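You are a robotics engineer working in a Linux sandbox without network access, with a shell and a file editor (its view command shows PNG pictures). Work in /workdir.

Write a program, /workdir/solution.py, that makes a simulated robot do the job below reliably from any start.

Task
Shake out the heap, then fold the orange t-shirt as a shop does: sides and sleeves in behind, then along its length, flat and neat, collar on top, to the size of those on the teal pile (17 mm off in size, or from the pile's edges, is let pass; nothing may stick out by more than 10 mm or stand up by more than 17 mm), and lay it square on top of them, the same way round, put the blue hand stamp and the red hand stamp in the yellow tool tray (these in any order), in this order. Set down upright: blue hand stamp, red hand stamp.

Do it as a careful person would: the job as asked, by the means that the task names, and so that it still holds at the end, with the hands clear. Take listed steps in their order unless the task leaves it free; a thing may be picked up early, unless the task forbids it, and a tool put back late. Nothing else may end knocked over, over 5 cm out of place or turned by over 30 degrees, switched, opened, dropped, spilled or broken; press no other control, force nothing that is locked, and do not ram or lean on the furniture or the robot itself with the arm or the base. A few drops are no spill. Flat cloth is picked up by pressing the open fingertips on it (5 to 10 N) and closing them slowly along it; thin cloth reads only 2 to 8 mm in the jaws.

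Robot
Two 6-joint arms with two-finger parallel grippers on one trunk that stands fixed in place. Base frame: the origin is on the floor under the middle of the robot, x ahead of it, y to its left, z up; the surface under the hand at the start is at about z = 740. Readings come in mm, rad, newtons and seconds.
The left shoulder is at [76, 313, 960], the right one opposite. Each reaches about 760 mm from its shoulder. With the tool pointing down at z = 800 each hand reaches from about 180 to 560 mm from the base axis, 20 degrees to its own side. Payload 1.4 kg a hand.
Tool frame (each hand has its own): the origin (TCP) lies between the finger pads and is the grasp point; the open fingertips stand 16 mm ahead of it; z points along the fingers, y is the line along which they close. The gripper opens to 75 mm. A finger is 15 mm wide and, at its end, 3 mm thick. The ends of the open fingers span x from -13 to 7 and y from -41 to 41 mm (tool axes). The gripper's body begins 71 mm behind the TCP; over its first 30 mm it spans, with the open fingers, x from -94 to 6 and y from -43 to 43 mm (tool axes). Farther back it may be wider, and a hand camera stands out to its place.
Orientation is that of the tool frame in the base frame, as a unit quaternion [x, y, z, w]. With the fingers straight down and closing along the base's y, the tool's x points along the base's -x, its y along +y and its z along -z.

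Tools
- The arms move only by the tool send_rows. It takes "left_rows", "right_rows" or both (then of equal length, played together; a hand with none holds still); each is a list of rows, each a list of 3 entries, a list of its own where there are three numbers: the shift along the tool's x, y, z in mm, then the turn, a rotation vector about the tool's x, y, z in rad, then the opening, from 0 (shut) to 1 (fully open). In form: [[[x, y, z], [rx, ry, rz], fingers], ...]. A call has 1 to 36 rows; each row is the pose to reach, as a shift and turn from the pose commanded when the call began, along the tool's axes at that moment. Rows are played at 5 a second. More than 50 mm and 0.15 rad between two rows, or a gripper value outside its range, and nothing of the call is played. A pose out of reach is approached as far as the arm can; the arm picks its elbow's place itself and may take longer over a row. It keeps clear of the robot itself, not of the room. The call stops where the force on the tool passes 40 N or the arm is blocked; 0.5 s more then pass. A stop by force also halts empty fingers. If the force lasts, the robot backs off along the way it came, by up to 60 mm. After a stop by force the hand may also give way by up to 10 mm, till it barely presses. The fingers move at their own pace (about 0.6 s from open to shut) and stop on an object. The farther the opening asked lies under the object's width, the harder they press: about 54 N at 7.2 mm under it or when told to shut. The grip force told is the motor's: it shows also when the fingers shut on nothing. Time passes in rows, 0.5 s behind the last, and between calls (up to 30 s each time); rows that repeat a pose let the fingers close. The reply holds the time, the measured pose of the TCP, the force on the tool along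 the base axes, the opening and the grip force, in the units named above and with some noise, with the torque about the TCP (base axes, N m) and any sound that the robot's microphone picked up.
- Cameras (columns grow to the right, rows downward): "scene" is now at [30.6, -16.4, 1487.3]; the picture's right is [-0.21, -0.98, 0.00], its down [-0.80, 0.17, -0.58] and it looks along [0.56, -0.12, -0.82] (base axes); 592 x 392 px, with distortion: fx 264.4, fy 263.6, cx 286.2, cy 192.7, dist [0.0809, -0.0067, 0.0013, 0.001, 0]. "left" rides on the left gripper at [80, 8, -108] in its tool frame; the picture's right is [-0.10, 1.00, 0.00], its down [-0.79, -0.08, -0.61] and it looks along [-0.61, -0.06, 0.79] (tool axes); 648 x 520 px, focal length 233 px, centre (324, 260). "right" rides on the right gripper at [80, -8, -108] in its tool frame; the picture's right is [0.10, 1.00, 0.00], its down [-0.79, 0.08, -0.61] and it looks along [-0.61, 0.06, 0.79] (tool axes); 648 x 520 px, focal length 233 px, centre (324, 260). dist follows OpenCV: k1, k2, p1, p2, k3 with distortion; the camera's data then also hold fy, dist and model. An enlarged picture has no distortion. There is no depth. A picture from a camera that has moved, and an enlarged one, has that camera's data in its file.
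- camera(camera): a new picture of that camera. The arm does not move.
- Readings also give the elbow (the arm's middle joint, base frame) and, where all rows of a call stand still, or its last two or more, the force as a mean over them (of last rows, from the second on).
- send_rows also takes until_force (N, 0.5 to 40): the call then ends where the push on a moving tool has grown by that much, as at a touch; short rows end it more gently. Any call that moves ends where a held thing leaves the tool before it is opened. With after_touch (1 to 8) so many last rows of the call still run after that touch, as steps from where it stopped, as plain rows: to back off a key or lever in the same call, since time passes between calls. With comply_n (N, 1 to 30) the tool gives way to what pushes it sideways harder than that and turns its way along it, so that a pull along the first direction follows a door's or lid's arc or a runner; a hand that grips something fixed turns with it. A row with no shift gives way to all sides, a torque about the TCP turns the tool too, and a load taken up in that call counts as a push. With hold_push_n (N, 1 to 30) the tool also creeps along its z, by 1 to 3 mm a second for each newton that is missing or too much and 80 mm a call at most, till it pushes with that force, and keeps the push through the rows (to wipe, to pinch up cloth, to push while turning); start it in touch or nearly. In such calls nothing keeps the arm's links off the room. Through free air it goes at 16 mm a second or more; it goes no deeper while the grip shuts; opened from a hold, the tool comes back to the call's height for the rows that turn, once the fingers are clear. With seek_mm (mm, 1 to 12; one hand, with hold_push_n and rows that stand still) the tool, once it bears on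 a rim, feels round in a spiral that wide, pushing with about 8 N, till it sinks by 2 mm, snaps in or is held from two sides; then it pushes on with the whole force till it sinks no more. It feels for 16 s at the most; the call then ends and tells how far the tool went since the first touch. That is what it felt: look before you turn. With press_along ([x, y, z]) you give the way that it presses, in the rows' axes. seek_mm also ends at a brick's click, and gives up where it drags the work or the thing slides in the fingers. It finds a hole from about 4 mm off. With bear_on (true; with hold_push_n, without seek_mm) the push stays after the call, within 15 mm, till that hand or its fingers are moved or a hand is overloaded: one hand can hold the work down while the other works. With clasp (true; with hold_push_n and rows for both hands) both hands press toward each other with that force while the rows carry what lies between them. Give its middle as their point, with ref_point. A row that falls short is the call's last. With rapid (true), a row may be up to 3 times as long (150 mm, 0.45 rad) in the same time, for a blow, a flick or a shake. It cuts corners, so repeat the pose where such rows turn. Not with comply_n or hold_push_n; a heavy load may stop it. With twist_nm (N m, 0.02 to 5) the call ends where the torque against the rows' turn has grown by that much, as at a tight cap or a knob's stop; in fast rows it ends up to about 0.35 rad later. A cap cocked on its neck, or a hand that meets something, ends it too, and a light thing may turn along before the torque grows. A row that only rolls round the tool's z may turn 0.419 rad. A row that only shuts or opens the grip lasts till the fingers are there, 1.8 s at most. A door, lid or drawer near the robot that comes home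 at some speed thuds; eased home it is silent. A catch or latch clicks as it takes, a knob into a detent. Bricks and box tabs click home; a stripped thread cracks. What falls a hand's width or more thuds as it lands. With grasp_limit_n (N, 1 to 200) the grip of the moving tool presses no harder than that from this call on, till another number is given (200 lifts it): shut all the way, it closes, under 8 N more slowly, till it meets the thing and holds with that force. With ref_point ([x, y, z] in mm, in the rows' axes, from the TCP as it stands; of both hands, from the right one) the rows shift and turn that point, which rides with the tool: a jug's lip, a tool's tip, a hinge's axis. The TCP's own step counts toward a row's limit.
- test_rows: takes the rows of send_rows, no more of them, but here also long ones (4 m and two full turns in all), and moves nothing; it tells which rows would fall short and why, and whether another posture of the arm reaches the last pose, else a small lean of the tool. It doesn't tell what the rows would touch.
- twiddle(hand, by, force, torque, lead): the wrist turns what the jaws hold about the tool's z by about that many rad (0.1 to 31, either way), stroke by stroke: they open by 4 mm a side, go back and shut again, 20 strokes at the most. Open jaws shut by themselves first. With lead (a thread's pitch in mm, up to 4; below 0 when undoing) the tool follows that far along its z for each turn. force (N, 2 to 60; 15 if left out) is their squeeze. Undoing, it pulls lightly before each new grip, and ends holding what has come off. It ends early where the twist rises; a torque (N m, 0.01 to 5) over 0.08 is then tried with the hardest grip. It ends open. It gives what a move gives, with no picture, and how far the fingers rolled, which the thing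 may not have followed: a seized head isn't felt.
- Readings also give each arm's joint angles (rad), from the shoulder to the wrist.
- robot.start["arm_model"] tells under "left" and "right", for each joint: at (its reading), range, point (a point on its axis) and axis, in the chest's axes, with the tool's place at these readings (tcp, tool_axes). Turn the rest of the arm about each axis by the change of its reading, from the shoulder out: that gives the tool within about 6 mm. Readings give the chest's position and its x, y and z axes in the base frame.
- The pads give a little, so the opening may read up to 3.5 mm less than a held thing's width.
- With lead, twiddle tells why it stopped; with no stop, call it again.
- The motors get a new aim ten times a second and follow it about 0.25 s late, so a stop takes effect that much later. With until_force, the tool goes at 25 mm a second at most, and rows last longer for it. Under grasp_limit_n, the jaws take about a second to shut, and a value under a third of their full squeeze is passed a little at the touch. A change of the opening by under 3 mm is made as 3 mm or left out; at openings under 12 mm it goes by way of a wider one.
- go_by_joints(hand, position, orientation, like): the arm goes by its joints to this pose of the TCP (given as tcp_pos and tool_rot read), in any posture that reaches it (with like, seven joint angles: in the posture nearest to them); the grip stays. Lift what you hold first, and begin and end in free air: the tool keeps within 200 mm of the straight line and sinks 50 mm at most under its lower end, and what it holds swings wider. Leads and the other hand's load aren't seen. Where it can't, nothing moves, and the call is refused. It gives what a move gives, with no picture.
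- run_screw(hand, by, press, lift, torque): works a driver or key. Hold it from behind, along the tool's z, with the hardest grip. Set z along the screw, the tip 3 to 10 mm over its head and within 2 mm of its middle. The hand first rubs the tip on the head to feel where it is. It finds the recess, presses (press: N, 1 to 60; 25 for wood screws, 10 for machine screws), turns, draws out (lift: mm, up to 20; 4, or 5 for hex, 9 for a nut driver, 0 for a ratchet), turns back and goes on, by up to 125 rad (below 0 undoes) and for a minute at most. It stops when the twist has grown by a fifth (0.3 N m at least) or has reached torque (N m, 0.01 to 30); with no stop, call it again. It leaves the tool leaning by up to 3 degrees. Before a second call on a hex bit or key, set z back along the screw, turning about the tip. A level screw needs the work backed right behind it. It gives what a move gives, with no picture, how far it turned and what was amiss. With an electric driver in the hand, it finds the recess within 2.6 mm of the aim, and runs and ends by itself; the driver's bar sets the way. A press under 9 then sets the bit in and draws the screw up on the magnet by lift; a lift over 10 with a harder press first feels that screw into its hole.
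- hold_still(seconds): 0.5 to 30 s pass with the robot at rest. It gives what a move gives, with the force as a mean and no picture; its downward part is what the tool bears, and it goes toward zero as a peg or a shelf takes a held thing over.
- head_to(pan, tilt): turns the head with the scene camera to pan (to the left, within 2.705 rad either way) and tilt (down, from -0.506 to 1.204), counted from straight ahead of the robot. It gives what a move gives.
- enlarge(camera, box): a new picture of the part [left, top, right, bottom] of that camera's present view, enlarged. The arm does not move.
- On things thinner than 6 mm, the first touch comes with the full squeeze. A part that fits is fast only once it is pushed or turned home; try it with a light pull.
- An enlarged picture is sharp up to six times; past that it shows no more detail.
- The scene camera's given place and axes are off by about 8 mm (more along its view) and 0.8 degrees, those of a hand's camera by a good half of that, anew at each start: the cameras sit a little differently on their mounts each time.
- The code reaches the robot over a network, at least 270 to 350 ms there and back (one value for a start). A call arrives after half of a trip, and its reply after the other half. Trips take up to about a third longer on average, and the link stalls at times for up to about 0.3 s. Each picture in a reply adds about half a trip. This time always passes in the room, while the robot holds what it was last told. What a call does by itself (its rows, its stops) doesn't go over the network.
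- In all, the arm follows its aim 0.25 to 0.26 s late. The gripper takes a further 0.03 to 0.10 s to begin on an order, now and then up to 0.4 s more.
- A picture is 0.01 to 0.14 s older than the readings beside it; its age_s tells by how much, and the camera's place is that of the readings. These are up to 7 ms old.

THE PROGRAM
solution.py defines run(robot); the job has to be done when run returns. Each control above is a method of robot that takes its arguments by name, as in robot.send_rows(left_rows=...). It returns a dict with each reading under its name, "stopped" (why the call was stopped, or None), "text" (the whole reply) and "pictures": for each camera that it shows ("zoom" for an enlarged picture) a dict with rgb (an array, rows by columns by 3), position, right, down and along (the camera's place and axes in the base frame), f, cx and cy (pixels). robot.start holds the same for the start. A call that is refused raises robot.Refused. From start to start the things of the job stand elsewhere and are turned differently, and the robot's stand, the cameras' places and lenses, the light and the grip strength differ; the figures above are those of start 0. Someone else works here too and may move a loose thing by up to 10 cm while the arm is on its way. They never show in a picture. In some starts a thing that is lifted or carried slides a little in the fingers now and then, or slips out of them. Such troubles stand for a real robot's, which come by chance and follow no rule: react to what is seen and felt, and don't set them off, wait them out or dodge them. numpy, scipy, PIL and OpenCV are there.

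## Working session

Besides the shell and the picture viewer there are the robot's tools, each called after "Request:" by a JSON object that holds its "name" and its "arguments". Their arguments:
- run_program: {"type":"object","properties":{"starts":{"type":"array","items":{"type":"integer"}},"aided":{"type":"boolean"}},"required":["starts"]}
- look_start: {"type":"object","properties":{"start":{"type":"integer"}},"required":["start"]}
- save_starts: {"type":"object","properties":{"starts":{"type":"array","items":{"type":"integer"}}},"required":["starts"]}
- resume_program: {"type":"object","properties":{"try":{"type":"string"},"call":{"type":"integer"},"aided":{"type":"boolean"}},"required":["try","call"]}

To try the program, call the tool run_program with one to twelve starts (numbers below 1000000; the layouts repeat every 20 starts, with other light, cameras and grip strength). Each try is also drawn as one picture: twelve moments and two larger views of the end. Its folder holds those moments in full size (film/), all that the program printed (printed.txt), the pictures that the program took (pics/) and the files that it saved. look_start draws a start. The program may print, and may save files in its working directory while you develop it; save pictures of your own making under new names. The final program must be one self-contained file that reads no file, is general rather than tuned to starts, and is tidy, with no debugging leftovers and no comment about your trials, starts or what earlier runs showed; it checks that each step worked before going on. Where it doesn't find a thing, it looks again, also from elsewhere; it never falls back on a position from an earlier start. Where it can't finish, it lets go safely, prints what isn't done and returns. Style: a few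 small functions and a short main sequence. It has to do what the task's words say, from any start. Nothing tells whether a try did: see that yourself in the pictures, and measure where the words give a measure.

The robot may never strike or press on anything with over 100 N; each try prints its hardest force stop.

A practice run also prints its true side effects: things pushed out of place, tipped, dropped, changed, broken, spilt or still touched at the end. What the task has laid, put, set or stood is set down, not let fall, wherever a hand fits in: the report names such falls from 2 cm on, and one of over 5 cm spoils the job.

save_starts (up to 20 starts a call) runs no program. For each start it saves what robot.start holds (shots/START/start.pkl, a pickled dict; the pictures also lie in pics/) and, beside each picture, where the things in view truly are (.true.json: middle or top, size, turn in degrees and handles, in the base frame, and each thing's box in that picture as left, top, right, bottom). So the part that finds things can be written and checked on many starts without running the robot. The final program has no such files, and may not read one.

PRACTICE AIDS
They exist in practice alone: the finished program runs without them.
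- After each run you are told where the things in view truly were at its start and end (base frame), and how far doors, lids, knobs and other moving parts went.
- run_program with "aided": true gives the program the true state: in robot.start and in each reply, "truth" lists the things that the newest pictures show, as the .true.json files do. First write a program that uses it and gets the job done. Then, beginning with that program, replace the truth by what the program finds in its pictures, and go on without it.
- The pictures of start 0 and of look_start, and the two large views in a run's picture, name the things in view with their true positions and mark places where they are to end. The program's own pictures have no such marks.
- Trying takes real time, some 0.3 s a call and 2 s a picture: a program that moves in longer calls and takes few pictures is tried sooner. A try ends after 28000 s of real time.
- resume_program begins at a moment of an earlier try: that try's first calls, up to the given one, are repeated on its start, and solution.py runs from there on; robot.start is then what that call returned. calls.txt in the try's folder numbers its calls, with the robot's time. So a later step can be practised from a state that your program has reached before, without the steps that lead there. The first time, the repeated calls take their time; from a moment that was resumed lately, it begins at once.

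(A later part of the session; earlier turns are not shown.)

View /workdir/tmp/o.png

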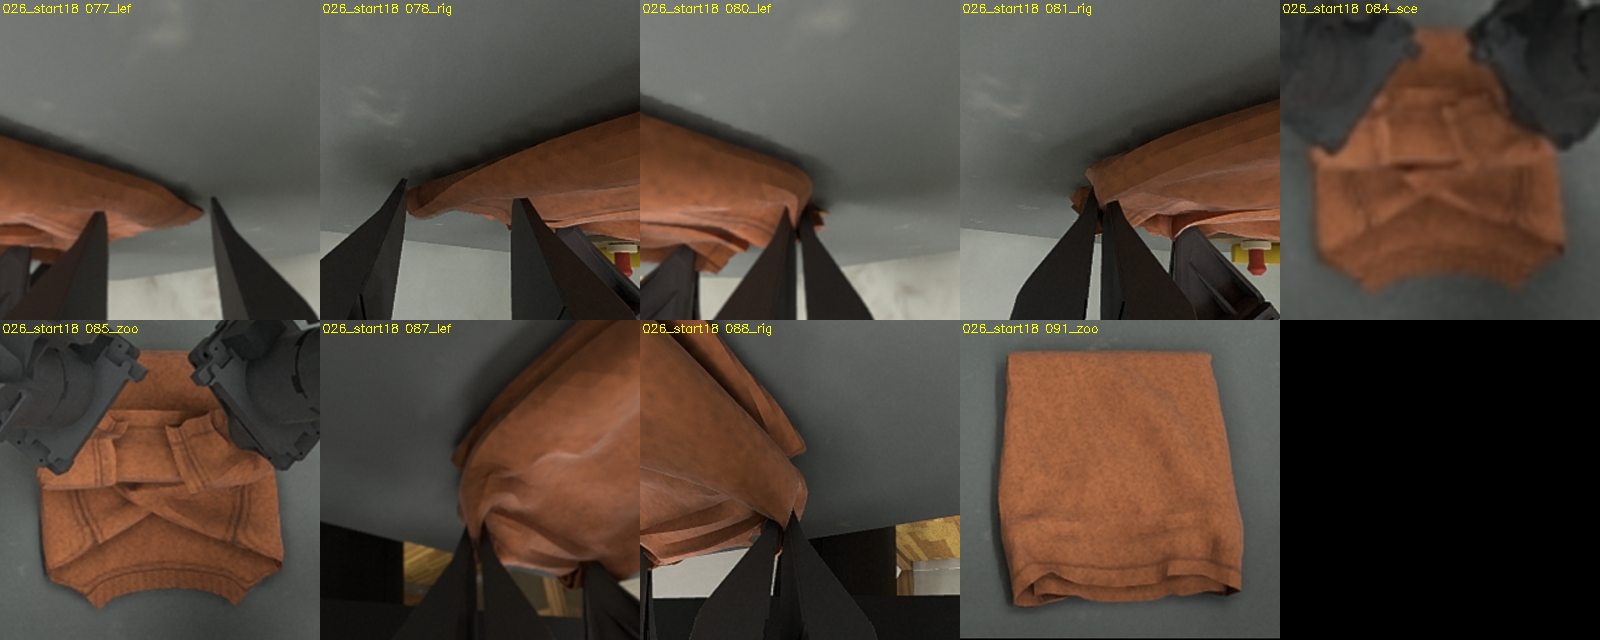

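```bash
cd /workdir; cat exp/lib5.py
```

```text
import time, pickle, builtins
_f=[]
def print(*a):
    _f.append(' '.join(str(x) for x in a))
IDS={(-0.211, 0.956): 0, (0.01, 1.068): 1, (-0.028, 1.075): 2, (-0.047, 1.068): 3, (-0.017, 1.005): 4, (-0.058, 1.014): 5, (-0.12, 0.981): 6, (-0.124, 1.077): 7, (0.026, 1.114): 8, (0.003, 1.066): 9, (-0.021, 1.049): 10, (-0.105, 1.086): 11, (0.028, 1.187): 12, (0.131, 1.072): 13, (0.028, 1.077): 14, (-0.206, 1.157): 15, (-0.01, 1.075): 16, (-0.141, 1.052): 17, (-0.127, 1.201): 18, (-0.077, 1.075): 19}
import numpy as np, cv2
np.set_printoptions(precision=1,suppress=True,linewidth=200)
from scipy import ndimage
from scipy.spatial.transform import Rotation as Rot
BASE={'left':np.array([60.,300.,960.]),'right':np.array([60.,-300.,960.])}
SIDE={'left':1,'right':-1}; OTHER={'left':'right','right':'left'}
TABLE=740.0; TIP=np.array([-2.,0,16])
def A(*v): return np.array(v,float)
def unit(v): return np.asarray(v,float)/np.linalg.norm(v)
def margin(hand,tip,r):
    x,y,z=r.as_matrix().T
    w=np.asarray(tip,float)-42*x-182.4*z-BASE[hand]
    q=np.arctan2(w[1],w[0]); best=-9
    for q1 in (q, q-np.sign(q)*np.pi):
        out=np.array([np.cos(q1),np.sin(q1),0]); side=np.array([-out[1],out[0],0])
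        q6=np.arcsin(np.clip(z@side,-1,1))
        lean=np.arctan2(z@out,-z[2])
        a=w@out-20-73.7*np.sin(lean); b=w[2]+73.7*np.cos(lean)
        d=np.hypot(a,b); L1,L2=264.0,252.2
        q4=np.pi+0.24-np.arccos(np.clip((L1*L1+L2*L2-d*d)/(2*L1*L2),-1,1))
        q2=np.arctan2(a,b)-np.arccos(np.clip((L1*L1+d*d-L2*L2)/(2*L1*d),-1,1))
        q5=np.pi-lean-q2-q4
        y0=side-z*(z@side)
        q7=np.arctan2(y0@x*-1,y0@y)
        best=max(best,min((514-d)/200,1.536-abs(q5),1.536-abs(q6),2.06-abs(q7),q2+1.536,2.06-q2,2.0-abs(q1),3.054-q4))
    return best
def tilt(v): return Rot.from_rotvec([v[1],-v[0],0])
def down(yaw=0.0,lean=(0,0)): return tilt(lean)*Rot.from_euler('z',yaw)*Rot.from_euler('y',np.pi)
def outward(h,p): return unit(np.asarray(p,float)[:2]-BASE[h][:2])
def heading(h,p): d=outward(h,p); return np.arctan2(d[1],d[0])
def reach(h,p,r,m=0.04):
    u=outward(h,p); best=(-9,r)
    for l in np.arange(0,1.9,0.02):
        q=tilt(l*u)*r; k=margin(h,p,q)
        if k>m: return q
        if k>best[0]: best=(k,q)
    return best[1]
def closing(h,p,out,lean=(0,0)):
    hd=heading(h,p); return down(hd+(np.arctan2(out[1],out[0])-hd)%np.pi-np.pi/2,lean)
class Bot:
    def __init__(s, robot):
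        s.r = robot; s.last = robot.start; s.log = []; s.truth=robot.start.get('truth'); s.tipfix={h:np.zeros(3) for h in SIDE}; s.off=np.zeros(2)
        if 'left_tcp_pos' not in s.last: s.last=robot.hold_still(seconds=0.5)
        s.cmd = {h: s.pose(h) for h in SIDE}; s.want={h:s.cmd[h][1] for h in SIDE}
        s.grip = {h:(75.0 if s.last[h+'_finger_gap']>72 else 0.0 if s.last[h+'_finger_force']>10 else s.last[h+'_finger_gap']) for h in SIDE}
    def pose(s,h):
        r=Rot.from_quat(s.last[h+'_tool_rot']); return A(*s.last[h+'_tcp_pos'])+r.apply(TIP),r
    def err(s,h): return s.pose(h)[0]-s.cmd[h][0]
    def gap(s,h): return s.last[h+'_finger_gap']
    def call(s, name, **k):
        t=time.time()
        o = getattr(s.r, name)(**k)
        if 'left_tcp_pos' in o: s.last = o
        if o.get('truth'): s.truth=o['truth']
        s.log.append((name, o))
        if name not in('camera','enlarge'): print(f'[{len(s.log)}] {name} real {time.time()-t:.1f}s t={o.get("time")}', [l[:200] for l in o['text'].split('\n') if not l.startswith(('left_','right_','time','chest','head pan','right joints','left joints','taken','stops so'))] or '')
        return o
    def shirt(s):
        t=[t for t in s.truth if 'orange' in t['name']]
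        if t: s._shirt=t[0]
        return s._shirt
    def show(s, h):
        o=s.last; p,r=s.cmd[h]
        print('   ',h,'cmd',p.round(0),'z',r.apply([0,0,1]).round(1),'err',s.err(h),'F',A(*o.get(h+'_mean force',o[h+'_wrist_force'])),'gap',o[h+'_finger_gap'],o[h+'_finger_force'])
    def go(s, *legs, **opts):
        """legs: dicts with left/right=(tip,rot,gap mm) and step, n"""
        hands=[h for h in SIDE if any(h in l for l in legs)]; k=3 if opts.get('rapid') else 1
        cur={h:(s.cmd[h][0],s.want[h],s.grip[h]) for h in hands}; rows=[{h:(*s.cmd[h],s.grip[h]) for h in hands}]
        def between(a,b,t): return (a[0]+(b[0]-a[0])*t,a[1]*Rot.from_rotvec((a[1].inv()*b[1]).as_rotvec()*t),b[2])
        def count(a,b,step): return max(int(np.ceil(max(np.linalg.norm(a[h][0]-b[h][0])/step,(a[h][1].inv()*b[h][1]).magnitude()/(0.145*k),1e-6))) for h in hands)
        for leg in legs:
            to={h:tuple(c if v is None else (np.array(v,float) if i==0 else v) for i,(c,v) in enumerate(zip(cur[h],leg.get(h,(None,)*3)))) for h in hands}
            n=max(leg.get('n',1),count(cur,to,leg.get('step',46)))
            for i in range(1,n+1):
                row={h:between(cur[h],to[h],i/n) for h in hands}
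                row={h:(p,reach(h,p,r),g) for h,(p,r,g) in row.items()}
                a=rows[-1]; m=count(a,row,47*k)
                rows+=[{h:between(a[h],row[h],j/m) for h in hands} for j in range(1,m+1)]
            cur=to
        for h in hands: s.want[h]=cur[h][1]
        for a in range(1,len(rows),36):
            args={}
            for h in hands:
                p0,r0=s.cmd[h]; t0=p0-r0.apply(TIP)
                args[h+'_rows']=[[r0.inv().apply(p-r.apply(TIP)-t0).tolist(),(r0.inv()*r).as_rotvec().tolist(),g/75] for p,r,g in (row[h] for row in rows[a:a+36])]
                p,r,g=rows[a:a+36][-1][h]; s.cmd[h]=(p,r); s.grip[h]=g
            o=s.call('send_rows',**args,**opts)
            if 'out of reach' in o['text']: raise RuntimeError('short')
            if o['stopped']:
                for h in hands: s.cmd[h]=s.pose(h); s.want[h]=s.cmd[h][1]
                break
            o['cmd']={h:(s.cmd[h][0],s.cmd[h][1].as_quat()) for h in SIDE}
        for h in hands: s.show(h)
        return o
    def save(s):
        pickle.dump(s.log,open('log.pkl','wb')); open('log.txt','w').write('\n'.join(_f)+'\n')
def pr(b):
    t=b.shirt(); print('   truth',str(t['own_corners']).replace('.0',''),t['neck'],t['lies_open'],t['top_z'])
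def run(robot):
    b=Bot(robot); b.id=IDS.get(tuple(b.last['head pan, tilt']),-1)
    try: main(b)
    except Exception:
        import traceback; print(traceback.format_exc())
    finally: b.save()
def aside(h): 
    p=A(305,SIDE[h]*400,965); return (p,down(heading(h,p),0.3*outward(h,p)),75)
def cam(b,*c):
    for k in c: b.call('camera',camera=k)
def P(p=None,r=None,g=None): return (p,r,g)
def project(p, P):
    d=np.asarray(P,float)-p['position']
    z=np.maximum(d@p['along'],1e-3); x=d@p['right']/z; y=d@p['down']/z
    if p.get('dist') is not None:
        k1,k2,p1,p2,k3=p['dist']; r=x*x+y*y; g=1+k1*r+k2*r*r+k3*r**3
        x,y=x*g+2*p1*x*y+p2*(r+2*x*x), y*g+p1*(r+2*y*y)+2*p2*x*y
    return np.stack([p['cx']+p['f']*x,p['cy']+p.get('fy',p['f'])*y],-1)
def ray(p,u,v):
    return p['along']+p['right']*(u-p['cx'])/p['f']+p['down']*(v-p['cy'])/p.get('fy',p['f'])
def chroma(rgb):
    l=np.log(cv2.GaussianBlur(rgb.astype(np.float32),(0,0),0.8)+4)
    c=np.stack([l[...,0]-l[...,1],l[...,1]-l[...,2]],-1)
    grey=c[(np.abs(c).max(-1)<0.22)&(l[...,1]>4.0)]
    return c-np.median(grey,0)
def orange(rgb):
    a,b=np.moveaxis(chroma(rgb),-1,0)
    return (a>0.25)&(a>b*1.0)&(a<0.9)&(b>0.03)
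class View:
    """top view: row i is x0+i*s, column j is y0+j*s"""
    def __init__(v,p,x0,x1,y0,y1,z,s=2.0):
        v.o=A(x0,y0); v.s=s
        X,Y=np.meshgrid(np.arange(x0,x1,s),np.arange(y0,y1,s),indexing='ij')
        v.uv=project(p,np.stack([X,Y,np.full_like(X,z)],-1)).astype(np.float32); v.p=p
        v.rgb=v.warp(p['rgb']); v.seen=v.warp(np.ones(p['rgb'].shape[:2],np.float32))>0.99
    def warp(v,im): return cv2.remap(im,v.uv[...,0],v.uv[...,1],cv2.INTER_LINEAR)
    def xy(v,ij): return v.o+np.asarray(ij)*v.s
    def ij(v,xy): return (np.asarray(xy)[...,:2]-v.o)/v.s
    def draw(v,name,pts=(),lines=(),k=1.5):
        im=cv2.resize(v.rgb[::-1,::-1,::-1],None,fx=k,fy=k,interpolation=cv2.INTER_CUBIC); H,W=v.rgb.shape[:2]
        def px(q): i,j=v.ij(q); return (int((W-0.5-j)*k),int((H-0.5-i)*k))
        for l in lines: cv2.polylines(im,[np.array([px(q) for q in l])],False,(255,255,0),1)
        for q in pts: cv2.circle(im,px(q),3,(255,0,0),-1)
        cv2.imwrite(name,im)
def largest(m):
    n,lab,st,_=cv2.connectedComponentsWithStats(m.astype(np.uint8))
    return lab==1+st[1:,4].argmax() if n>1 else m
def zoom(b,x0=190,x1=760,y0=-400,y1=260):
    if not hasattr(b,'scene'): b.scene=b.call('camera',camera='scene')['pictures']['scene']
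    uv=project(b.scene,[(x,y,TABLE) for x in (x0,x1) for y in (y0,y1)])
    box=[int(v) for v in (*np.maximum(uv.min(0),0),*np.minimum(uv.max(0),(591,391)))]
    return b.call('enlarge',camera='scene',box=box)['pictures']['zoom']
def see(b,z=743,name=None):
    p=zoom(b); v=View(p,170,780,-420,300,z)
    m=largest(cv2.morphologyEx((v.warp(orange(p['rgb']).astype(np.float32))>0.5).astype(np.uint8),cv2.MORPH_OPEN,np.ones((2,2))))
    v.cloth=m; v.mask=ndimage.binary_fill_holes(m); b.view=v
    c=max(cv2.findContours(v.mask.astype(np.uint8),cv2.RETR_EXTERNAL,cv2.CHAIN_APPROX_NONE)[0],key=len)[:,0,::-1]
    v.outline=v.xy(c); print('   area',v.mask.sum()*4)
    if b.truth: pr(b)
    v.draw(f'see{len(b.log):03d}.png')
    return v
def fit_tips(b,h,p,o):
    """camera shift that puts the fingertips where they are seen"""
    R=Rot.from_quat(o[h+'_tool_rot']); T=A(*o[h+'_tcp_pos']); g=o[h+'_finger_gap']/2
    grey=cv2.GaussianBlur(p['rgb'].max(-1).astype(np.float32),(0,0),0.8); out=[]
    for sg in (-1,1):
        tip=T+R.apply([4,sg*(g+1),16]); uv=project(p,tip); u,v=np.round(uv).astype(int)
        w=grey[v-25:v+45,u-25:u+26]; thr=(np.percentile(w,8)+np.percentile(w,75))/2
        n,lab=cv2.connectedComponents((w<thr).astype(np.uint8))
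        ids=lab[-1][lab[-1]>0]
        if len(ids)==0: continue
        ii,jj=np.nonzero(lab==np.bincount(ids).argmax()); top=ii.min()
        out.append((A(u-25+jj[ii<=top+2].mean(),v-25+top)-uv)*((tip-p['position'])@p['along'])/p['f'])
    d=np.mean(out,0); print('   tips',h,out)
    return R.inv().apply(-(d[0]*p['right']+d[1]*p['down']))
def calibrate(b):
    for h in SIDE:
        b.tipfix[h]=fit_tips(b,h,b.call('camera',camera=h)['pictures'][h],b.last)
def hand_pic(b,h):
    p=dict(b.call('camera',camera=h)['pictures'][h])
    p['position']=p['position']+Rot.from_quat(b.last[h+'_tool_rot']).apply(b.tipfix[h]); return p
def register(b,h,xy,z=743,reach=36,half=70):
    """shift from the scene's top view to the hand's, around xy"""
    p=hand_pic(b,h); v=b.view; c=np.round((xy+b.off)/2)*2; r=half+reach
    w=View(p,c[0]-r,c[0]+r,c[1]-r,c[1]+r,z)
    m=w.warp(orange(p['rgb']).astype(np.float32))
    u,vv=w.uv[...,0],w.uv[...,1]; gap=b.last[h+'_finger_gap']
    known=w.seen&((vv<212)|((np.abs(u-324)>gap*0.85+25+(vv-212)*1.0)&(vv<340)))
    sign=((2*m-1)*known).astype(np.float32)
    c0=np.round(v.ij(xy)).astype(int); n=half//2
    big=np.pad(v.cloth.astype(np.float32),n)[c0[0]:c0[0]+2*n,c0[1]:c0[1]+2*n]
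    g=np.exp(-((np.arange(2*n)-n)/(n*0.7))**2); t=((2*big-1)*np.outer(g,g)).astype(np.float32)
    sc=cv2.matchTemplate(sign,t,cv2.TM_CCORR); nm=cv2.matchTemplate(known.astype(np.float32),np.abs(t),cv2.TM_CCORR)
    I,J=np.meshgrid(*[np.arange(k) for k in sc.shape],indexing='ij'); sh=np.stack([I,J],-1)*2.0-reach
    miss=(nm-sc)/2/np.maximum(nm,0.3*np.abs(t).sum())
    cost=miss+(sh**2).sum(-1)*1.5e-5+(nm<0.3*np.abs(t).sum()); k=np.unravel_index(cost.argmin(),cost.shape)
    shift=c+sh[k]-v.xy(c0); print('   register',h,shift,'miss %.3f'%miss[k])
    w.draw(f'reg{len(b.log):03d}.png',[xy+shift],[v.outline+shift],k=2)
    return shift

def extreme(v,near,d,r=60):
    o=v.outline[np.linalg.norm(v.outline-np.asarray(near)[:2],axis=1)<r]; s=o@d
    return o[s>s.max()-2].mean(0)
def drop(r,gap): return -min(r.apply([x,y,0])[2] for x in (-5,6) for y in (-gap/2,gap/2))
def grab(b,T,gap=36,press=14,z=741,dbg=False):
    R={h:closing(h,xy,d) for h,(xy,d) in T.items()}
    Z={h:z+drop(reach(h,A(*T[h][0],z),R[h]),gap) for h in T}
    b.go({h:P(A(*T[h][0],Z[h]+90),R[h],gap) for h in T},{h:P(A(*T[h][0],Z[h]+10)) for h in T},{'n':1})
    E={h:b.err(h)[:2]*0.8 for h in T}
    b.go({**{h:P(A(*(T[h][0]-E[h]),Z[h]-press)) for h in T},'n':2},{'n':1})
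    if dbg: cam(b,*T)
    b.go({h:P(g=0) for h in T},{'n':1})
    if dbg: cam(b,*T)
    return R
def flip(b,h,xy,out,to,top,lean=0.5,end=8,gap=36):
    R=grab(b,{h:(xy,out)},gap=gap,dbg=True)
    d=unit(to-xy); legs=[]
    for a in np.radians([30,60,90,120,150,180]):
        q=xy+(to-xy)*(1-np.cos(a))/2; z=743+top*np.sin(a)+end*a/np.pi
        legs.append({h:P(A(*q,z),tilt(-d*lean*a/np.pi)*R[h]),'step':35})
    b.go(*legs,{'n':1}); cam(b,h)
    p,r=b.cmd[h]
    b.go({h:P(g=26)},{h:P(p+[*(d*25),25]),'n':2},{h:P(p+[*(d*25),110],R[h])})
PARTS=np.array([(80,0,-108,16),(6,54,-69,0),(6,-54,-69,0),(-94,43,-71,0),(-94,-43,-71,0),(-44,0,-130,30),(-44,0,-166,30),(0,0,16,0)],float)
def plate_clear(tip,r):
    q=np.asarray(tip)+r.apply(PARTS[:,:3]-TIP)
    return (np.maximum(q[:,0]-175,q[:,2]-853)-PARTS[:,3]).min()
def level(r,dz=0.0):
    """rolls the tool about its z till the fingertips stand level"""
    x,y,z=r.as_matrix().T
    if abs(y[2])<0.06: return r
    for a in sorted(np.arange(-1.6,1.6,0.03),key=abs):
        q=r*Rot.from_rotvec([0,0,a])
        if abs(q.apply([0,1,0])[2])<0.06: return q
def pinch_rot(h,xy,out,z=741):
    a0=np.arctan2(out[1],out[0]); p=A(*xy,z); hd=heading(h,p); u=outward(h,p)
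    for da in sorted(np.arange(-1.6,1.6,0.05),key=abs):
        yaw=hd+(a0+da-hd)%np.pi-np.pi/2
        r=reach(h,p,down(yaw),0.08)
        if abs(r.apply([0,1,0])[2])<0.07 and min(plate_clear(p+[0,0,dz],r) for dz in (-15,40))>6: return down(yaw)
    print('   !! no pinch rot',h,xy); return down(hd)
def grab(b,T,gap=36,press=14,z=741,dbg=False):
    R={h:pinch_rot(h,xy,d) for h,(xy,d) in T.items()}
    Z={h:z+drop(reach(h,A(*T[h][0],z),R[h]),gap) for h in T}
    b.go({h:P(A(*T[h][0],Z[h]+110),R[h],gap) for h in T},{h:P(A(*T[h][0],Z[h]+10)) for h in T},{'n':1})
    E={h:b.err(h)[:2]*0.8 for h in T}
    b.go({**{h:P(A(*(T[h][0]-E[h]),Z[h]-press)) for h in T},'n':2},{'n':1})
    if dbg: cam(b,*T)
    b.go({h:P(g=0) for h in T},{'n':1})
    return R
def pair(x,y,w,z,turn=0.0,yaw=0.0,**k):
    e=A(-np.sin(turn),np.cos(turn),0)
    return {**{h:P(A(x,y,z)+SIDE[h]*w/2*e,None if yaw is None else down(turn/2-SIDE[h]*yaw)) for h in SIDE},**k}
def up(b,dz,hands=SIDE): return {h:P(b.cmd[h][0]+[0,0,dz]) for h in hands}
def let_go(b,away=(0,0),hands=SIDE):
    b.go({h:P(g=40) for h in hands},{**{h:P(b.cmd[h][0]+[*away,40]) for h in hands},'n':2},{h:P(b.cmd[h][0]+[*away,130]) for h in hands},{h:aside(h) for h in hands})
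RAD=A(65,78,60,25,30)
def skel(hand,tip,r):
    x,y,z=r.as_matrix().T
    w6=np.asarray(tip,float)-42*x-182.4*z; w=w6-BASE[hand]
    out=np.append(unit(w[:2]),0); lean=np.arctan2(z@out,-z[2])
    w5=w6-73.7*(np.sin(lean)*out-[0,0,np.cos(lean)]); s=BASE[hand]+20*out
    a,b=(w5-s)@out,(w5-s)[2]; d=np.hypot(a,b)
    q2=np.arctan2(a,b)-np.arccos(np.clip((264**2+d*d-252.2**2)/(2*264*d),-1,1))
    e=s+264*(np.sin(q2)*out+[0,0,np.cos(q2)]); f=tip-42*x-95*z
    S=np.array([(e,w5),(w5,w6),(w6,f),(f,tip-25*z),(tip+82*x-124*z,tip+30*x-110*z)])
    return S[:,:1]+(S[:,1:]-S[:,:1])*np.linspace(0,1,8)[:,None]
def arms_clear(L,R):
    a,c=skel('left',*L[:2]),skel('right',*R[:2])
    return (np.linalg.norm(a[:,None,:,None]-c[None,:,None,:],axis=-1).min((2,3))-RAD[:,None]-RAD).min()
def pinch_options(h,xy,out,side=0.0,z=741):
    """(cost, wanted rotation, real rotation); side: lean toward -out"""
    a0=np.arctan2(out[1],out[0]); p=A(*xy,z); hd=heading(h,p); u=outward(h,p); O=[]
    for da in np.arange(-1.5,1.51,0.1):
        yaw=hd+(a0+da-hd)%np.pi-np.pi/2; f=A(np.cos(yaw),np.sin(yaw)); o=A(np.cos(a0+da),np.sin(a0+da))
        for l in (0,0.25,0.5,0.7):
            w=down(yaw,l*f-side*o); r=reach(h,p,w,0.08); y=r.apply([0,1,0])
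            if margin(h,p,r)>0.07 and abs(-y[2]*np.sign(y[:2]@o)-side)<0.07 and min(plate_clear(p+[0,0,dz],r) for dz in (-15,40))>6 and r.apply([82,0,-124])[2]>32:
                O.append((abs(da)+0.3*l,w,r))
    return sorted(O,key=lambda o:o[0])[:14]
def pinch_rots(T,side=0.0):
    O={h:pinch_options(h,xy,d,side) for h,(xy,d) in T.items()}
    if len(T)==1: return {h:O[h][0][1] for h in T}
    best=min(((l[0]+r[0]+0.05*max(0,15-arms_clear((A(*T['left'][0],745),l[2]),(A(*T['right'][0],745),r[2]))),i,j) for i,l in enumerate(O['left']) for j,r in enumerate(O['right'])))
    print('   pinch cost',round(best[0],2))
    return {'left':O['left'][best[1]][1],'right':O['right'][best[2]][1]}
def stiff(h,p): return 70000/((np.asarray(p)[:2]-BASE[h][:2])**2).sum()
def grab(b,T,gap=36,z=741,dbg=False,side=0.0,force=5.0,lift=45):
    R=pinch_rots(T,side)
    Z={h:z+drop(reach(h,A(*T[h][0],z),R[h]),gap) for h in T}
    b.go({h:P(A(*T[h][0],Z[h]+110),R[h],gap) for h in T},{h:P(A(*T[h][0],Z[h]+10)) for h in T},{'n':1})
    E={h:b.err(h)[:2]*0.8+outward(h,T[h][0])*(2+0.075*max(0,np.linalg.norm(T[h][0]-BASE[h][:2])-480)) for h in T}
    b.go({**{h:P(A(*(T[h][0]-E[h]),Z[h]-min(28,2+force/stiff(h,T[h][0])))) for h in T},'n':2},{'n':2})
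    for k in range(2):
        F={h:b.last.get(h+'_mean force',b.last[h+'_wrist_force'])[2] for h in T}
        more={h:P(b.cmd[h][0]-[0,0,min(12,(force-F[h])/stiff(h,T[h][0]))]) for h in T if F[h]<force-1.8}
        if not more: break
        b.go(more,{'n':2})
    if dbg: cam(b,*T)
    b.go({h:P(g=0) for h in T},{'n':1})
    if lift: b.go({**{h:P(A(*T[h][0],Z[h]+lift)) for h in T},'n':2})
    return R
def stretch(b,x,y,z,w,most):
    while w<most:
        w+=30; b.go(pair(x,y,w,z,yaw=None),{'n':1})
        lag=b.err('right')[1]-b.err('left')[1]
        if lag>17: return w-lag+10
    return w

def flip(b,h,xy,out,to,top,lean=0.5,end=8,gap=36):
    R=grab(b,{h:(xy,out)},gap=gap,lift=0)
    d=unit(to-xy); legs=[]
    for a in np.radians([30,60,90,120,150,180]):
        q=xy+(to-xy)*(1-np.cos(a))/2; z=743+top*np.sin(a)+end*a/np.pi+(8 if a<1.6 else 0)
        legs.append({h:P(A(*q,z),tilt(-d*lean*a/np.pi)*R[h]),'step':35})
    b.go(*legs,{'n':1})
    p,r=b.cmd[h]
    b.go({h:P(g=26)},{h:P(p+[*(d*15),30]),'n':2},{h:P(p+[*(d*15),110],R[h])})
def top(b,h,x,y,z=960):
    b.go({h:P(A(x,y,z),down(0),75)},{'n':1}); cam(b,h)
OFF=A(8,13)
def edges(v,x0,x1):
    o=v.outline+OFF; s=o[(o[:,0]>x0)&(o[:,0]<x1)]; m=s[:,1].mean()
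    return np.median(s[s[:,1]>m,1]),np.median(s[s[:,1]<m,1])
def ends(v,y0,y1):
    o=v.outline+OFF; s=o[(o[:,1]>y0)&(o[:,1]<y1)]; m=s[:,0].mean()
    return np.median(s[s[:,0]>m,0]),np.median(s[s[:,0]<m,0])
def flip(b,h,xy,out,to,top,lean=0.5,end=8,gap=26,stroke=30):
    R=grab(b,{h:(xy,out)},gap=gap,lift=0)
    d=unit(to-xy); legs=[]
    for a in np.radians([30,60,90,120,150,180]):
        q=xy+(to-xy)*(1-np.cos(a))/2; z=743+top*np.sin(a)+end*a/np.pi+(8 if a<1.6 else 0)
        legs.append({h:P(A(*q,z),tilt(-d*lean*a/np.pi)*R[h]),'step':35})
    b.go(*legs,{'n':1})
    p,r=b.cmd[h]
    b.go({h:P(g=28)},{h:P(p+[*(d*stroke),6]),'n':3},{h:P(p+[*(d*stroke),110],R[h])})
def start_aside(b):
    for h in SIDE: b.want[h]=aside(h)[1]
def unlift(p,xy,z0,z1):
    c=p['position']; return c[:2]+(xy-c[:2])*(c[2]-z1)/(c[2]-z0)
def strip(v,O,e,z=751):
    n=A(-e[1],e[0]); o=unlift(v.p,v.outline,743,z)+OFF-O; return o@e,o@n
def width(U,V,u0,u1):
    s=V[(U>u0)&(U<u1)]; m=(s.max()+s.min())/2; return np.median(s[s>m]),np.median(s[s<m])
def length(U,V,v0,v1):
    s=U[(V>v0)&(V<v1)]; m=(s.max()+s.min())/2; return np.median(s[s>m]),np.median(s[s<m])
def grab(b,T,gap=36,z=741,dbg=False,side=0.0,force=5.0,lift=45,R=None):
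    R=R or pinch_rots(T,side)
    Z={h:z+drop(reach(h,A(*T[h][0],z),R[h]),gap) for h in T}
    b.go({h:P(A(*T[h][0],Z[h]+110),R[h],gap) for h in T},{h:P(A(*T[h][0],Z[h]+22)) for h in T},{'n':1})
    if dbg: cam(b,*T)
    E={h:b.err(h)[:2]*0.8+outward(h,T[h][0])*(2+0.075*max(0,np.linalg.norm(T[h][0]-BASE[h][:2])-480)) for h in T}
    b.go({**{h:P(A(*(T[h][0]-E[h]),Z[h]-min(28,2+force/stiff(h,T[h][0])))) for h in T},'n':2},{'n':2})
    for k in range(2):
        F={h:b.last.get(h+'_mean force',b.last[h+'_wrist_force'])[2] for h in T}
        more={h:P(b.cmd[h][0]-[0,0,min(12,(force-F[h])/stiff(h,T[h][0]))]) for h in T if F[h]<force-1.8}
        if not more: break
        b.go(more,{'n':2})
    if dbg: cam(b,*T)
    b.go({h:P(g=0) for h in T},{'n':1})
    if dbg: cam(b,*T)
    if lift: b.go({**{h:P(A(*T[h][0],Z[h]+lift)) for h in T},'n':2})
    return R
```

```bash
cd /workdir; n=$(wc -l < exp/lib5.py); for r in 013 021 026 022 023; do echo "=========== $r"; diff <(cat exp/lib5.py) runs/${r}_start18/solution.py | grep '^>' | sed 's/^> //' | tail -150; done
```

```text
=========== 013
def zoom(b,x0=190,x1=720,y0=-400,y1=260):
def grab(b,T,gap=36,z=741,dbg=False,side=0.0,force=5.0):
    E={h:b.err(h)[:2]*0.8 for h in T}
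    b.go({**{h:P(A(*T[h][0],Z[h]+45)) for h in T},'n':2})
def shake(b,x,y,w,z,kind):
    if kind==0: return
    legs=[]
    for i in range(3):
        if kind==1: legs+=[pair(x,y,w,z+70,yaw=None,step=140),pair(x,y,w,z-50,yaw=None,step=140)]
        else: legs+=[pair(x+60,y,w,z,yaw=None,step=140),pair(x-60,y,w,z,yaw=None,step=140)]
    b.go(*legs,pair(x,y,w,z,yaw=None,step=140),{'n':3},rapid=True)
def hem(b,far_left=None):
    t=b.shirt(); C=np.array(t['own_corners'])[:2,:2]; mid=A(*t['centre'][:2])
    C=C[np.argsort(-C[:,0 if far_left else 1])]; T={}
    e=unit(C[0]-C[1]); n=A(e[1],-e[0]); n*=np.sign(n@(C.mean(0)-mid))
    for h,c in zip(SIDE,C): T[h]=(c-9*SIDE[h]*e-9*n,unit(SIDE[h]*e+0.3*n))
    return T
def main(b):
    i=b.id; yc=-110 if i==4 else -80
    b.call('head_to',pan=0,tilt=1.05)
    t=b.shirt(); C=np.array(t['own_corners'])[2:,:2]; mid=A(*t['centre'][:2]); swap=C[0,1]>C[1,1]; C=C[np.argsort(-C[:,1])]
    T={h:(c-10*unit(c-mid),unit(c-mid)) for h,c in zip(SIDE,C)}
    b.go({'right':P(A(260,-330,960))})
    grab(b,T,dbg=True)
    b.go(up(b,60),pair(400,yc,340,1170,yaw=0.3))
    W=stretch(b,400,yc,1170,340,460)
    shake(b,400,yc,W,1170,1+i%2); pr(b); zoom(b)
    b.go(pair(620,yc,W,1130,yaw=None),pair(560,yc,W,1040,yaw=None),pair(330,yc,W,830,yaw=None),pair(270,yc,W,770,yaw=0.7))
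    let_go(b); see(b)
    grab(b,hem(b),dbg=True)
    W=265
    if swap:
        b.go(pair(430,-130,W,1050,yaw=0.2))
        def at(y,z,turn):
            l=pair(410,y,W,z,turn=turn,yaw=0.3); l['left']=P(l['left'][0],down(0,(0,-0.5))); return l
        b.go(at(-170,1000,0.9),at(-150,880,1.35),at(-60,790,1.57),at(-30,765,1.57))
        b.go({h:P(g=40) for h in SIDE},{**up(b,40),'n':2},up(b,120),{h:aside(h) for h in SIDE}); see(b)
        grab(b,hem(b,True),dbg=True)
        b.go(up(b,60),pair(400,0,W,1000,turn=-0.8,yaw=0.3))
    yc+=40
    b.go(pair(330,yc,240,1250,yaw=0.2))
    W=stretch(b,330,yc,1250,240,300)
    shake(b,330,yc,W,1250,1+i%2); pr(b); zoom(b)
    k={9:0,12:1,15:2,18:3}.get(i,i%4)
    if k==0: b.go(pair(230,yc,W,1240,yaw=None),{'n':2},pair(300,yc,W,1150,yaw=None),pair(680,yc,W,790,yaw=None),pair(700,yc,W,765,yaw=None))
    if k==1: b.go(pair(230,yc,W,1230,yaw=None),{'n':3},pair(340,yc,W,1150,yaw=None,step=140),pair(660,yc,W,830,yaw=None,step=120),pair(700,yc,W,765,yaw=None),rapid=True)
    if k==2: b.go(pair(230,yc,W,1240,yaw=None),{'n':2},pair(230,yc,W,1140,yaw=None),pair(600,yc,W,800,yaw=None),pair(700,yc,W,765,yaw=None))
    if k==3: b.go(pair(400,yc,W,1240,yaw=None),{'n':2},pair(220,yc,W,1200,yaw=None,step=100),pair(360,yc,W,1060,yaw=None,step=110),pair(660,yc,W,810,yaw=None,step=110),pair(700,yc,W,765,yaw=None),rapid=True)
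    let_go(b,(15,0)); see(b)
=========== 021
def main(b):
    W=300; tn=0.1; Y=lambda x:-55+(x-230)*tn; HO={'left':A(0,-8),'right':A(0,0)}
    for h in SIDE: b.want[h]=down(-SIDE[h]*0.2)
    def at(x,z,**k): return pair(x,Y(x),W,z,turn=tn,yaw=None,**k)
    b.go(pair(400,-50,W,1240,turn=tn,yaw=None),{'n':2},at(210,1200,step=100),at(325,1060,step=110),at(610,810,step=110),at(648,758),rapid=True)
    see(b); e=A(np.cos(tn),np.sin(tn)); n=A(-e[1],e[0]); H=A(648,Y(648))
    for h in SIDE:
        s=SIDE[h]; q=lambda u,v,z:P(A(*(H+u*e+s*v*n+HO[h]),z))
        b.go({h:q(-4,125,790)},{h:q(-8,75,800)},{h:q(-3,34,765)},{h:q(-2,24,752)},{'n':1})
        b.go({h:P(g=30)},{h:q(4,14,790),'n':2},{h:q(-30,20,880)},{h:aside(h)})
    v=see(b)
    t=b.shirt(); C=np.array(t['own_corners'])[:,:2]; N=A(*t['neck'][:2]); e=unit(H-N); n=A(-e[1],e[0]); O=N-18*e
    tips=C[2:][np.argsort(-C[2:,1])]
    for h,c in zip(SIDE,tips):
        s=SIDE[h]; p=c-s*9*n+HO[h]
        flip(b,h,p,s*n,O+100*e-s*n*24+HO[h],80,end=12,stroke=20,gap=30)
        b.go({h:aside(h)})
    v=see(b); print('frame',O,e)
    U,V=strip(v,O,e); L,R=width(U,V,380,410); L2,R2=width(U,V,60,160); print(L,R,L2,R2)
    S0={'left':(length(U,V,L-35,L-10)[0]-12,L-13),'right':(length(U,V,R+10,R+35)[0]-12,R+13)}; print(S0)
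    T={h:(O+u*e+w*n+HO[h],SIDE[h]*n+0.4*e) for h,(u,w) in S0.items()}
    Q=grab(b,T,gap=34,lift=0,z=742,side=0.08,dbg=True)
    legs=[]; m=(L2+R2)/2; hw=(L-R)/2-13
    for u,z,k in ((.02,785,.1),(.12,840,.4),(.3,875,.7),(.5,870,1),(.7,830,1),(.87,785,1),(1,764,1)):
        legs.append({h:P(A(*(T[h][0]+(O+32*e+m*n+SIDE[h]*hw*n+HO[h]-T[h][0])*u+SIDE[h]*n*(4+14*k)),z),down(tn-SIDE[h]*(0.4+1.0*k),(0.3-0.2*u,-0.4*k*SIDE[h]))) for h in SIDE})
    b.go(*legs,{'n':1})
    b.go({h:P(g=28) for h in SIDE},{**{h:P(b.cmd[h][0]+[-16,0,8],down(tn-SIDE[h]*1.4,(0.0,-0.4*SIDE[h]))) for h in SIDE},'n':3},{h:P(b.cmd[h][0]+[-10,SIDE[h]*16,120]) for h in SIDE},{h:aside(h) for h in SIDE}); v=see(b,z=755)
=========== 026
def main(b):
    start_aside(b); tn=0.09; HO={'left':A(0,-8),'right':A(0,0)}; O=A(229,-52); e=A(np.cos(tn),np.sin(tn)); n=A(-e[1],e[0])
    S0={'left':(421,73),'right':(420,-58)}
    T={h:(O+u*e+w*n+HO[h],SIDE[h]*n+0.9*e) for h,(u,w) in S0.items()}
    Q=grab(b,T,gap=54,lift=0,z=742,side=0.08,dbg=True)
    legs=[]; m=4; hw=65
    def rot(h,k,l): y=tn-SIDE[h]*(0.75+1.55*k); return down(y,l*A(np.cos(y),np.sin(y)))
    for u,z,k in ((.03,780,0),(.15,810,0),(.5,815,0),(.72,800,0),(.85,790,.5),(.95,780,.9),(1,768,1)):
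        legs.append({h:P(A(*(T[h][0]+(O+14*e+m*n+SIDE[h]*hw*n+HO[h]-T[h][0])*u+SIDE[h]*n*(8+10*min(1,2*k))),z),rot(h,k,0.55)) for h in SIDE})
    b.go(*legs[:4],{'n':1}); zoom(b); pr(b)
    b.go(*legs[4:],{'n':1}); cam(b,'left','right')
    b.go({h:P(g=28) for h in SIDE},{**{h:P(b.cmd[h][0]+[-12,SIDE[h]*6,8]) for h in SIDE},'n':3},{h:P(b.cmd[h][0]+[0,SIDE[h]*8,60]) for h in SIDE},{h:P(b.cmd[h][0]+[30,SIDE[h]*26,160],rot(h,0.5,0.4)) for h in SIDE},{h:aside(h) for h in SIDE}); v=see(b,z=755)
=========== 022
def main(b):
    start_aside(b); HO={'left':A(0,-8),'right':A(0,0)}; O=A(229,-52); e=A(np.cos(.08),np.sin(.08)); n=A(-e[1],e[0])
    v=see(b,z=743); U,V=strip(v,O,e,762); L,R=width(U,V,150,200); F=length(U,V,-60,60)[0]; print(L,R,F)
    T={h:(O+(F-14)*e+w*n+HO[h],SIDE[h]*0.55*n+e) for h,w in (('left',L-18),('right',R+18))}
    Q=grab(b,T,gap=46,lift=0,z=742,dbg=True); W=L-R-36+6
    def at(x,y,z,turn=0.05,**k): return {**{h:P(A(x-SIDE[h]*W/2*np.sin(turn),y+SIDE[h]*W/2,z)+[*HO[h],0],down(turn-SIDE[h]*1.15,(0.1,-0.4*SIDE[h]))) for h in SIDE},**k}
    c=O+(F-14)*e+(L+R)/2*n
    b.go(at(c[0]-10,c[1],800,.08),at(c[0]-70,c[1],900,.08),at(c[0]-130,c[1],990,.08),at(c[0]-130,c[1],1050,.08),{'n':1}); cam(b,'scene'); pr(b)
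    b.go(at(420,314,1050,step=35),at(462,314,1040,step=25),at(462,314,985,step=25),{'n':1}); cam(b,'scene'); pr(b)
    b.go(at(400,314,960,step=25),at(300,314,885,step=25),at(245,314,828,step=25),at(226,314,812,step=25),{'n':1}); cam(b,'scene')
    b.go({h:P(g=34) for h in SIDE},{**{h:P(b.cmd[h][0]+[-14,0,14]) for h in SIDE},'n':3},{h:P(b.cmd[h][0]+[-10,SIDE[h]*16,140]) for h in SIDE},{'right':aside('right'),'left':P(A(300,520,1000),down(0.3))})
    zoom(b,190,480,170,470); pr(b); print(b.shirt()); top(b,'left',360,314,980)
=========== 023
def main(b):
    start_aside(b); HO={'left':A(0,-8),'right':A(0,0)}; O=A(222,-52); e=A(np.cos(.06),np.sin(.06)); n=A(-e[1],e[0])
    v=see(b,z=743); U,V=strip(v,O,e,755); L,R=width(U,V,60,110); print(L,R)
    T={h:(O+42*e+w*n+HO[h],SIDE[h]*0.5*n-e) for h,w in (('left',L-20),('right',R+20))}
    Q=grab(b,T,gap=54,lift=0,z=742,dbg=True); W=L-R-40+16
    def at(x,y,z,turn=0.05,yaw=1.5,**k): return {**{h:P(A(x-SIDE[h]*W/2*np.sin(turn),y+SIDE[h]*W/2,z)+[*HO[h],0],down(turn-SIDE[h]*yaw,(0.0,-0.4*SIDE[h]))) for h in SIDE},**k}
    c=O+42*e+(L+R)/2*n
    b.go(at(c[0]+10,c[1],800,.06,1.9),at(c[0]+70,c[1],890,.06,1.7),at(c[0]+130,c[1],970,.06),at(c[0]+130,c[1],1040,.06),{'n':1}); cam(b,'scene'); pr(b)
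    b.go(at(270,314,1040,yaw=1.1,step=35),at(205,314,1020,yaw=1.1,step=25),at(205,314,975,yaw=1.1,step=25),{'n':1}); cam(b,'scene'); pr(b)
    b.go(at(240,314,955,yaw=1.1,step=25),at(310,314,900,yaw=1.2,step=25),at(380,314,828,yaw=1.3,step=25),at(400,314,810,yaw=1.3,step=25),{'n':1}); cam(b,'scene')
    b.go({h:P(g=34) for h in SIDE},{**{h:P(b.cmd[h][0]+[25,0,8]) for h in SIDE},'n':3},{h:P(b.cmd[h][0]+[25,SIDE[h]*16,140]) for h in SIDE},{'right':aside('right'),'left':P(A(300,520,1000),down(0.3))})
    zoom(b,190,480,170,470); pr(b); print(b.shirt()); top(b,'left',360,314,980)
```

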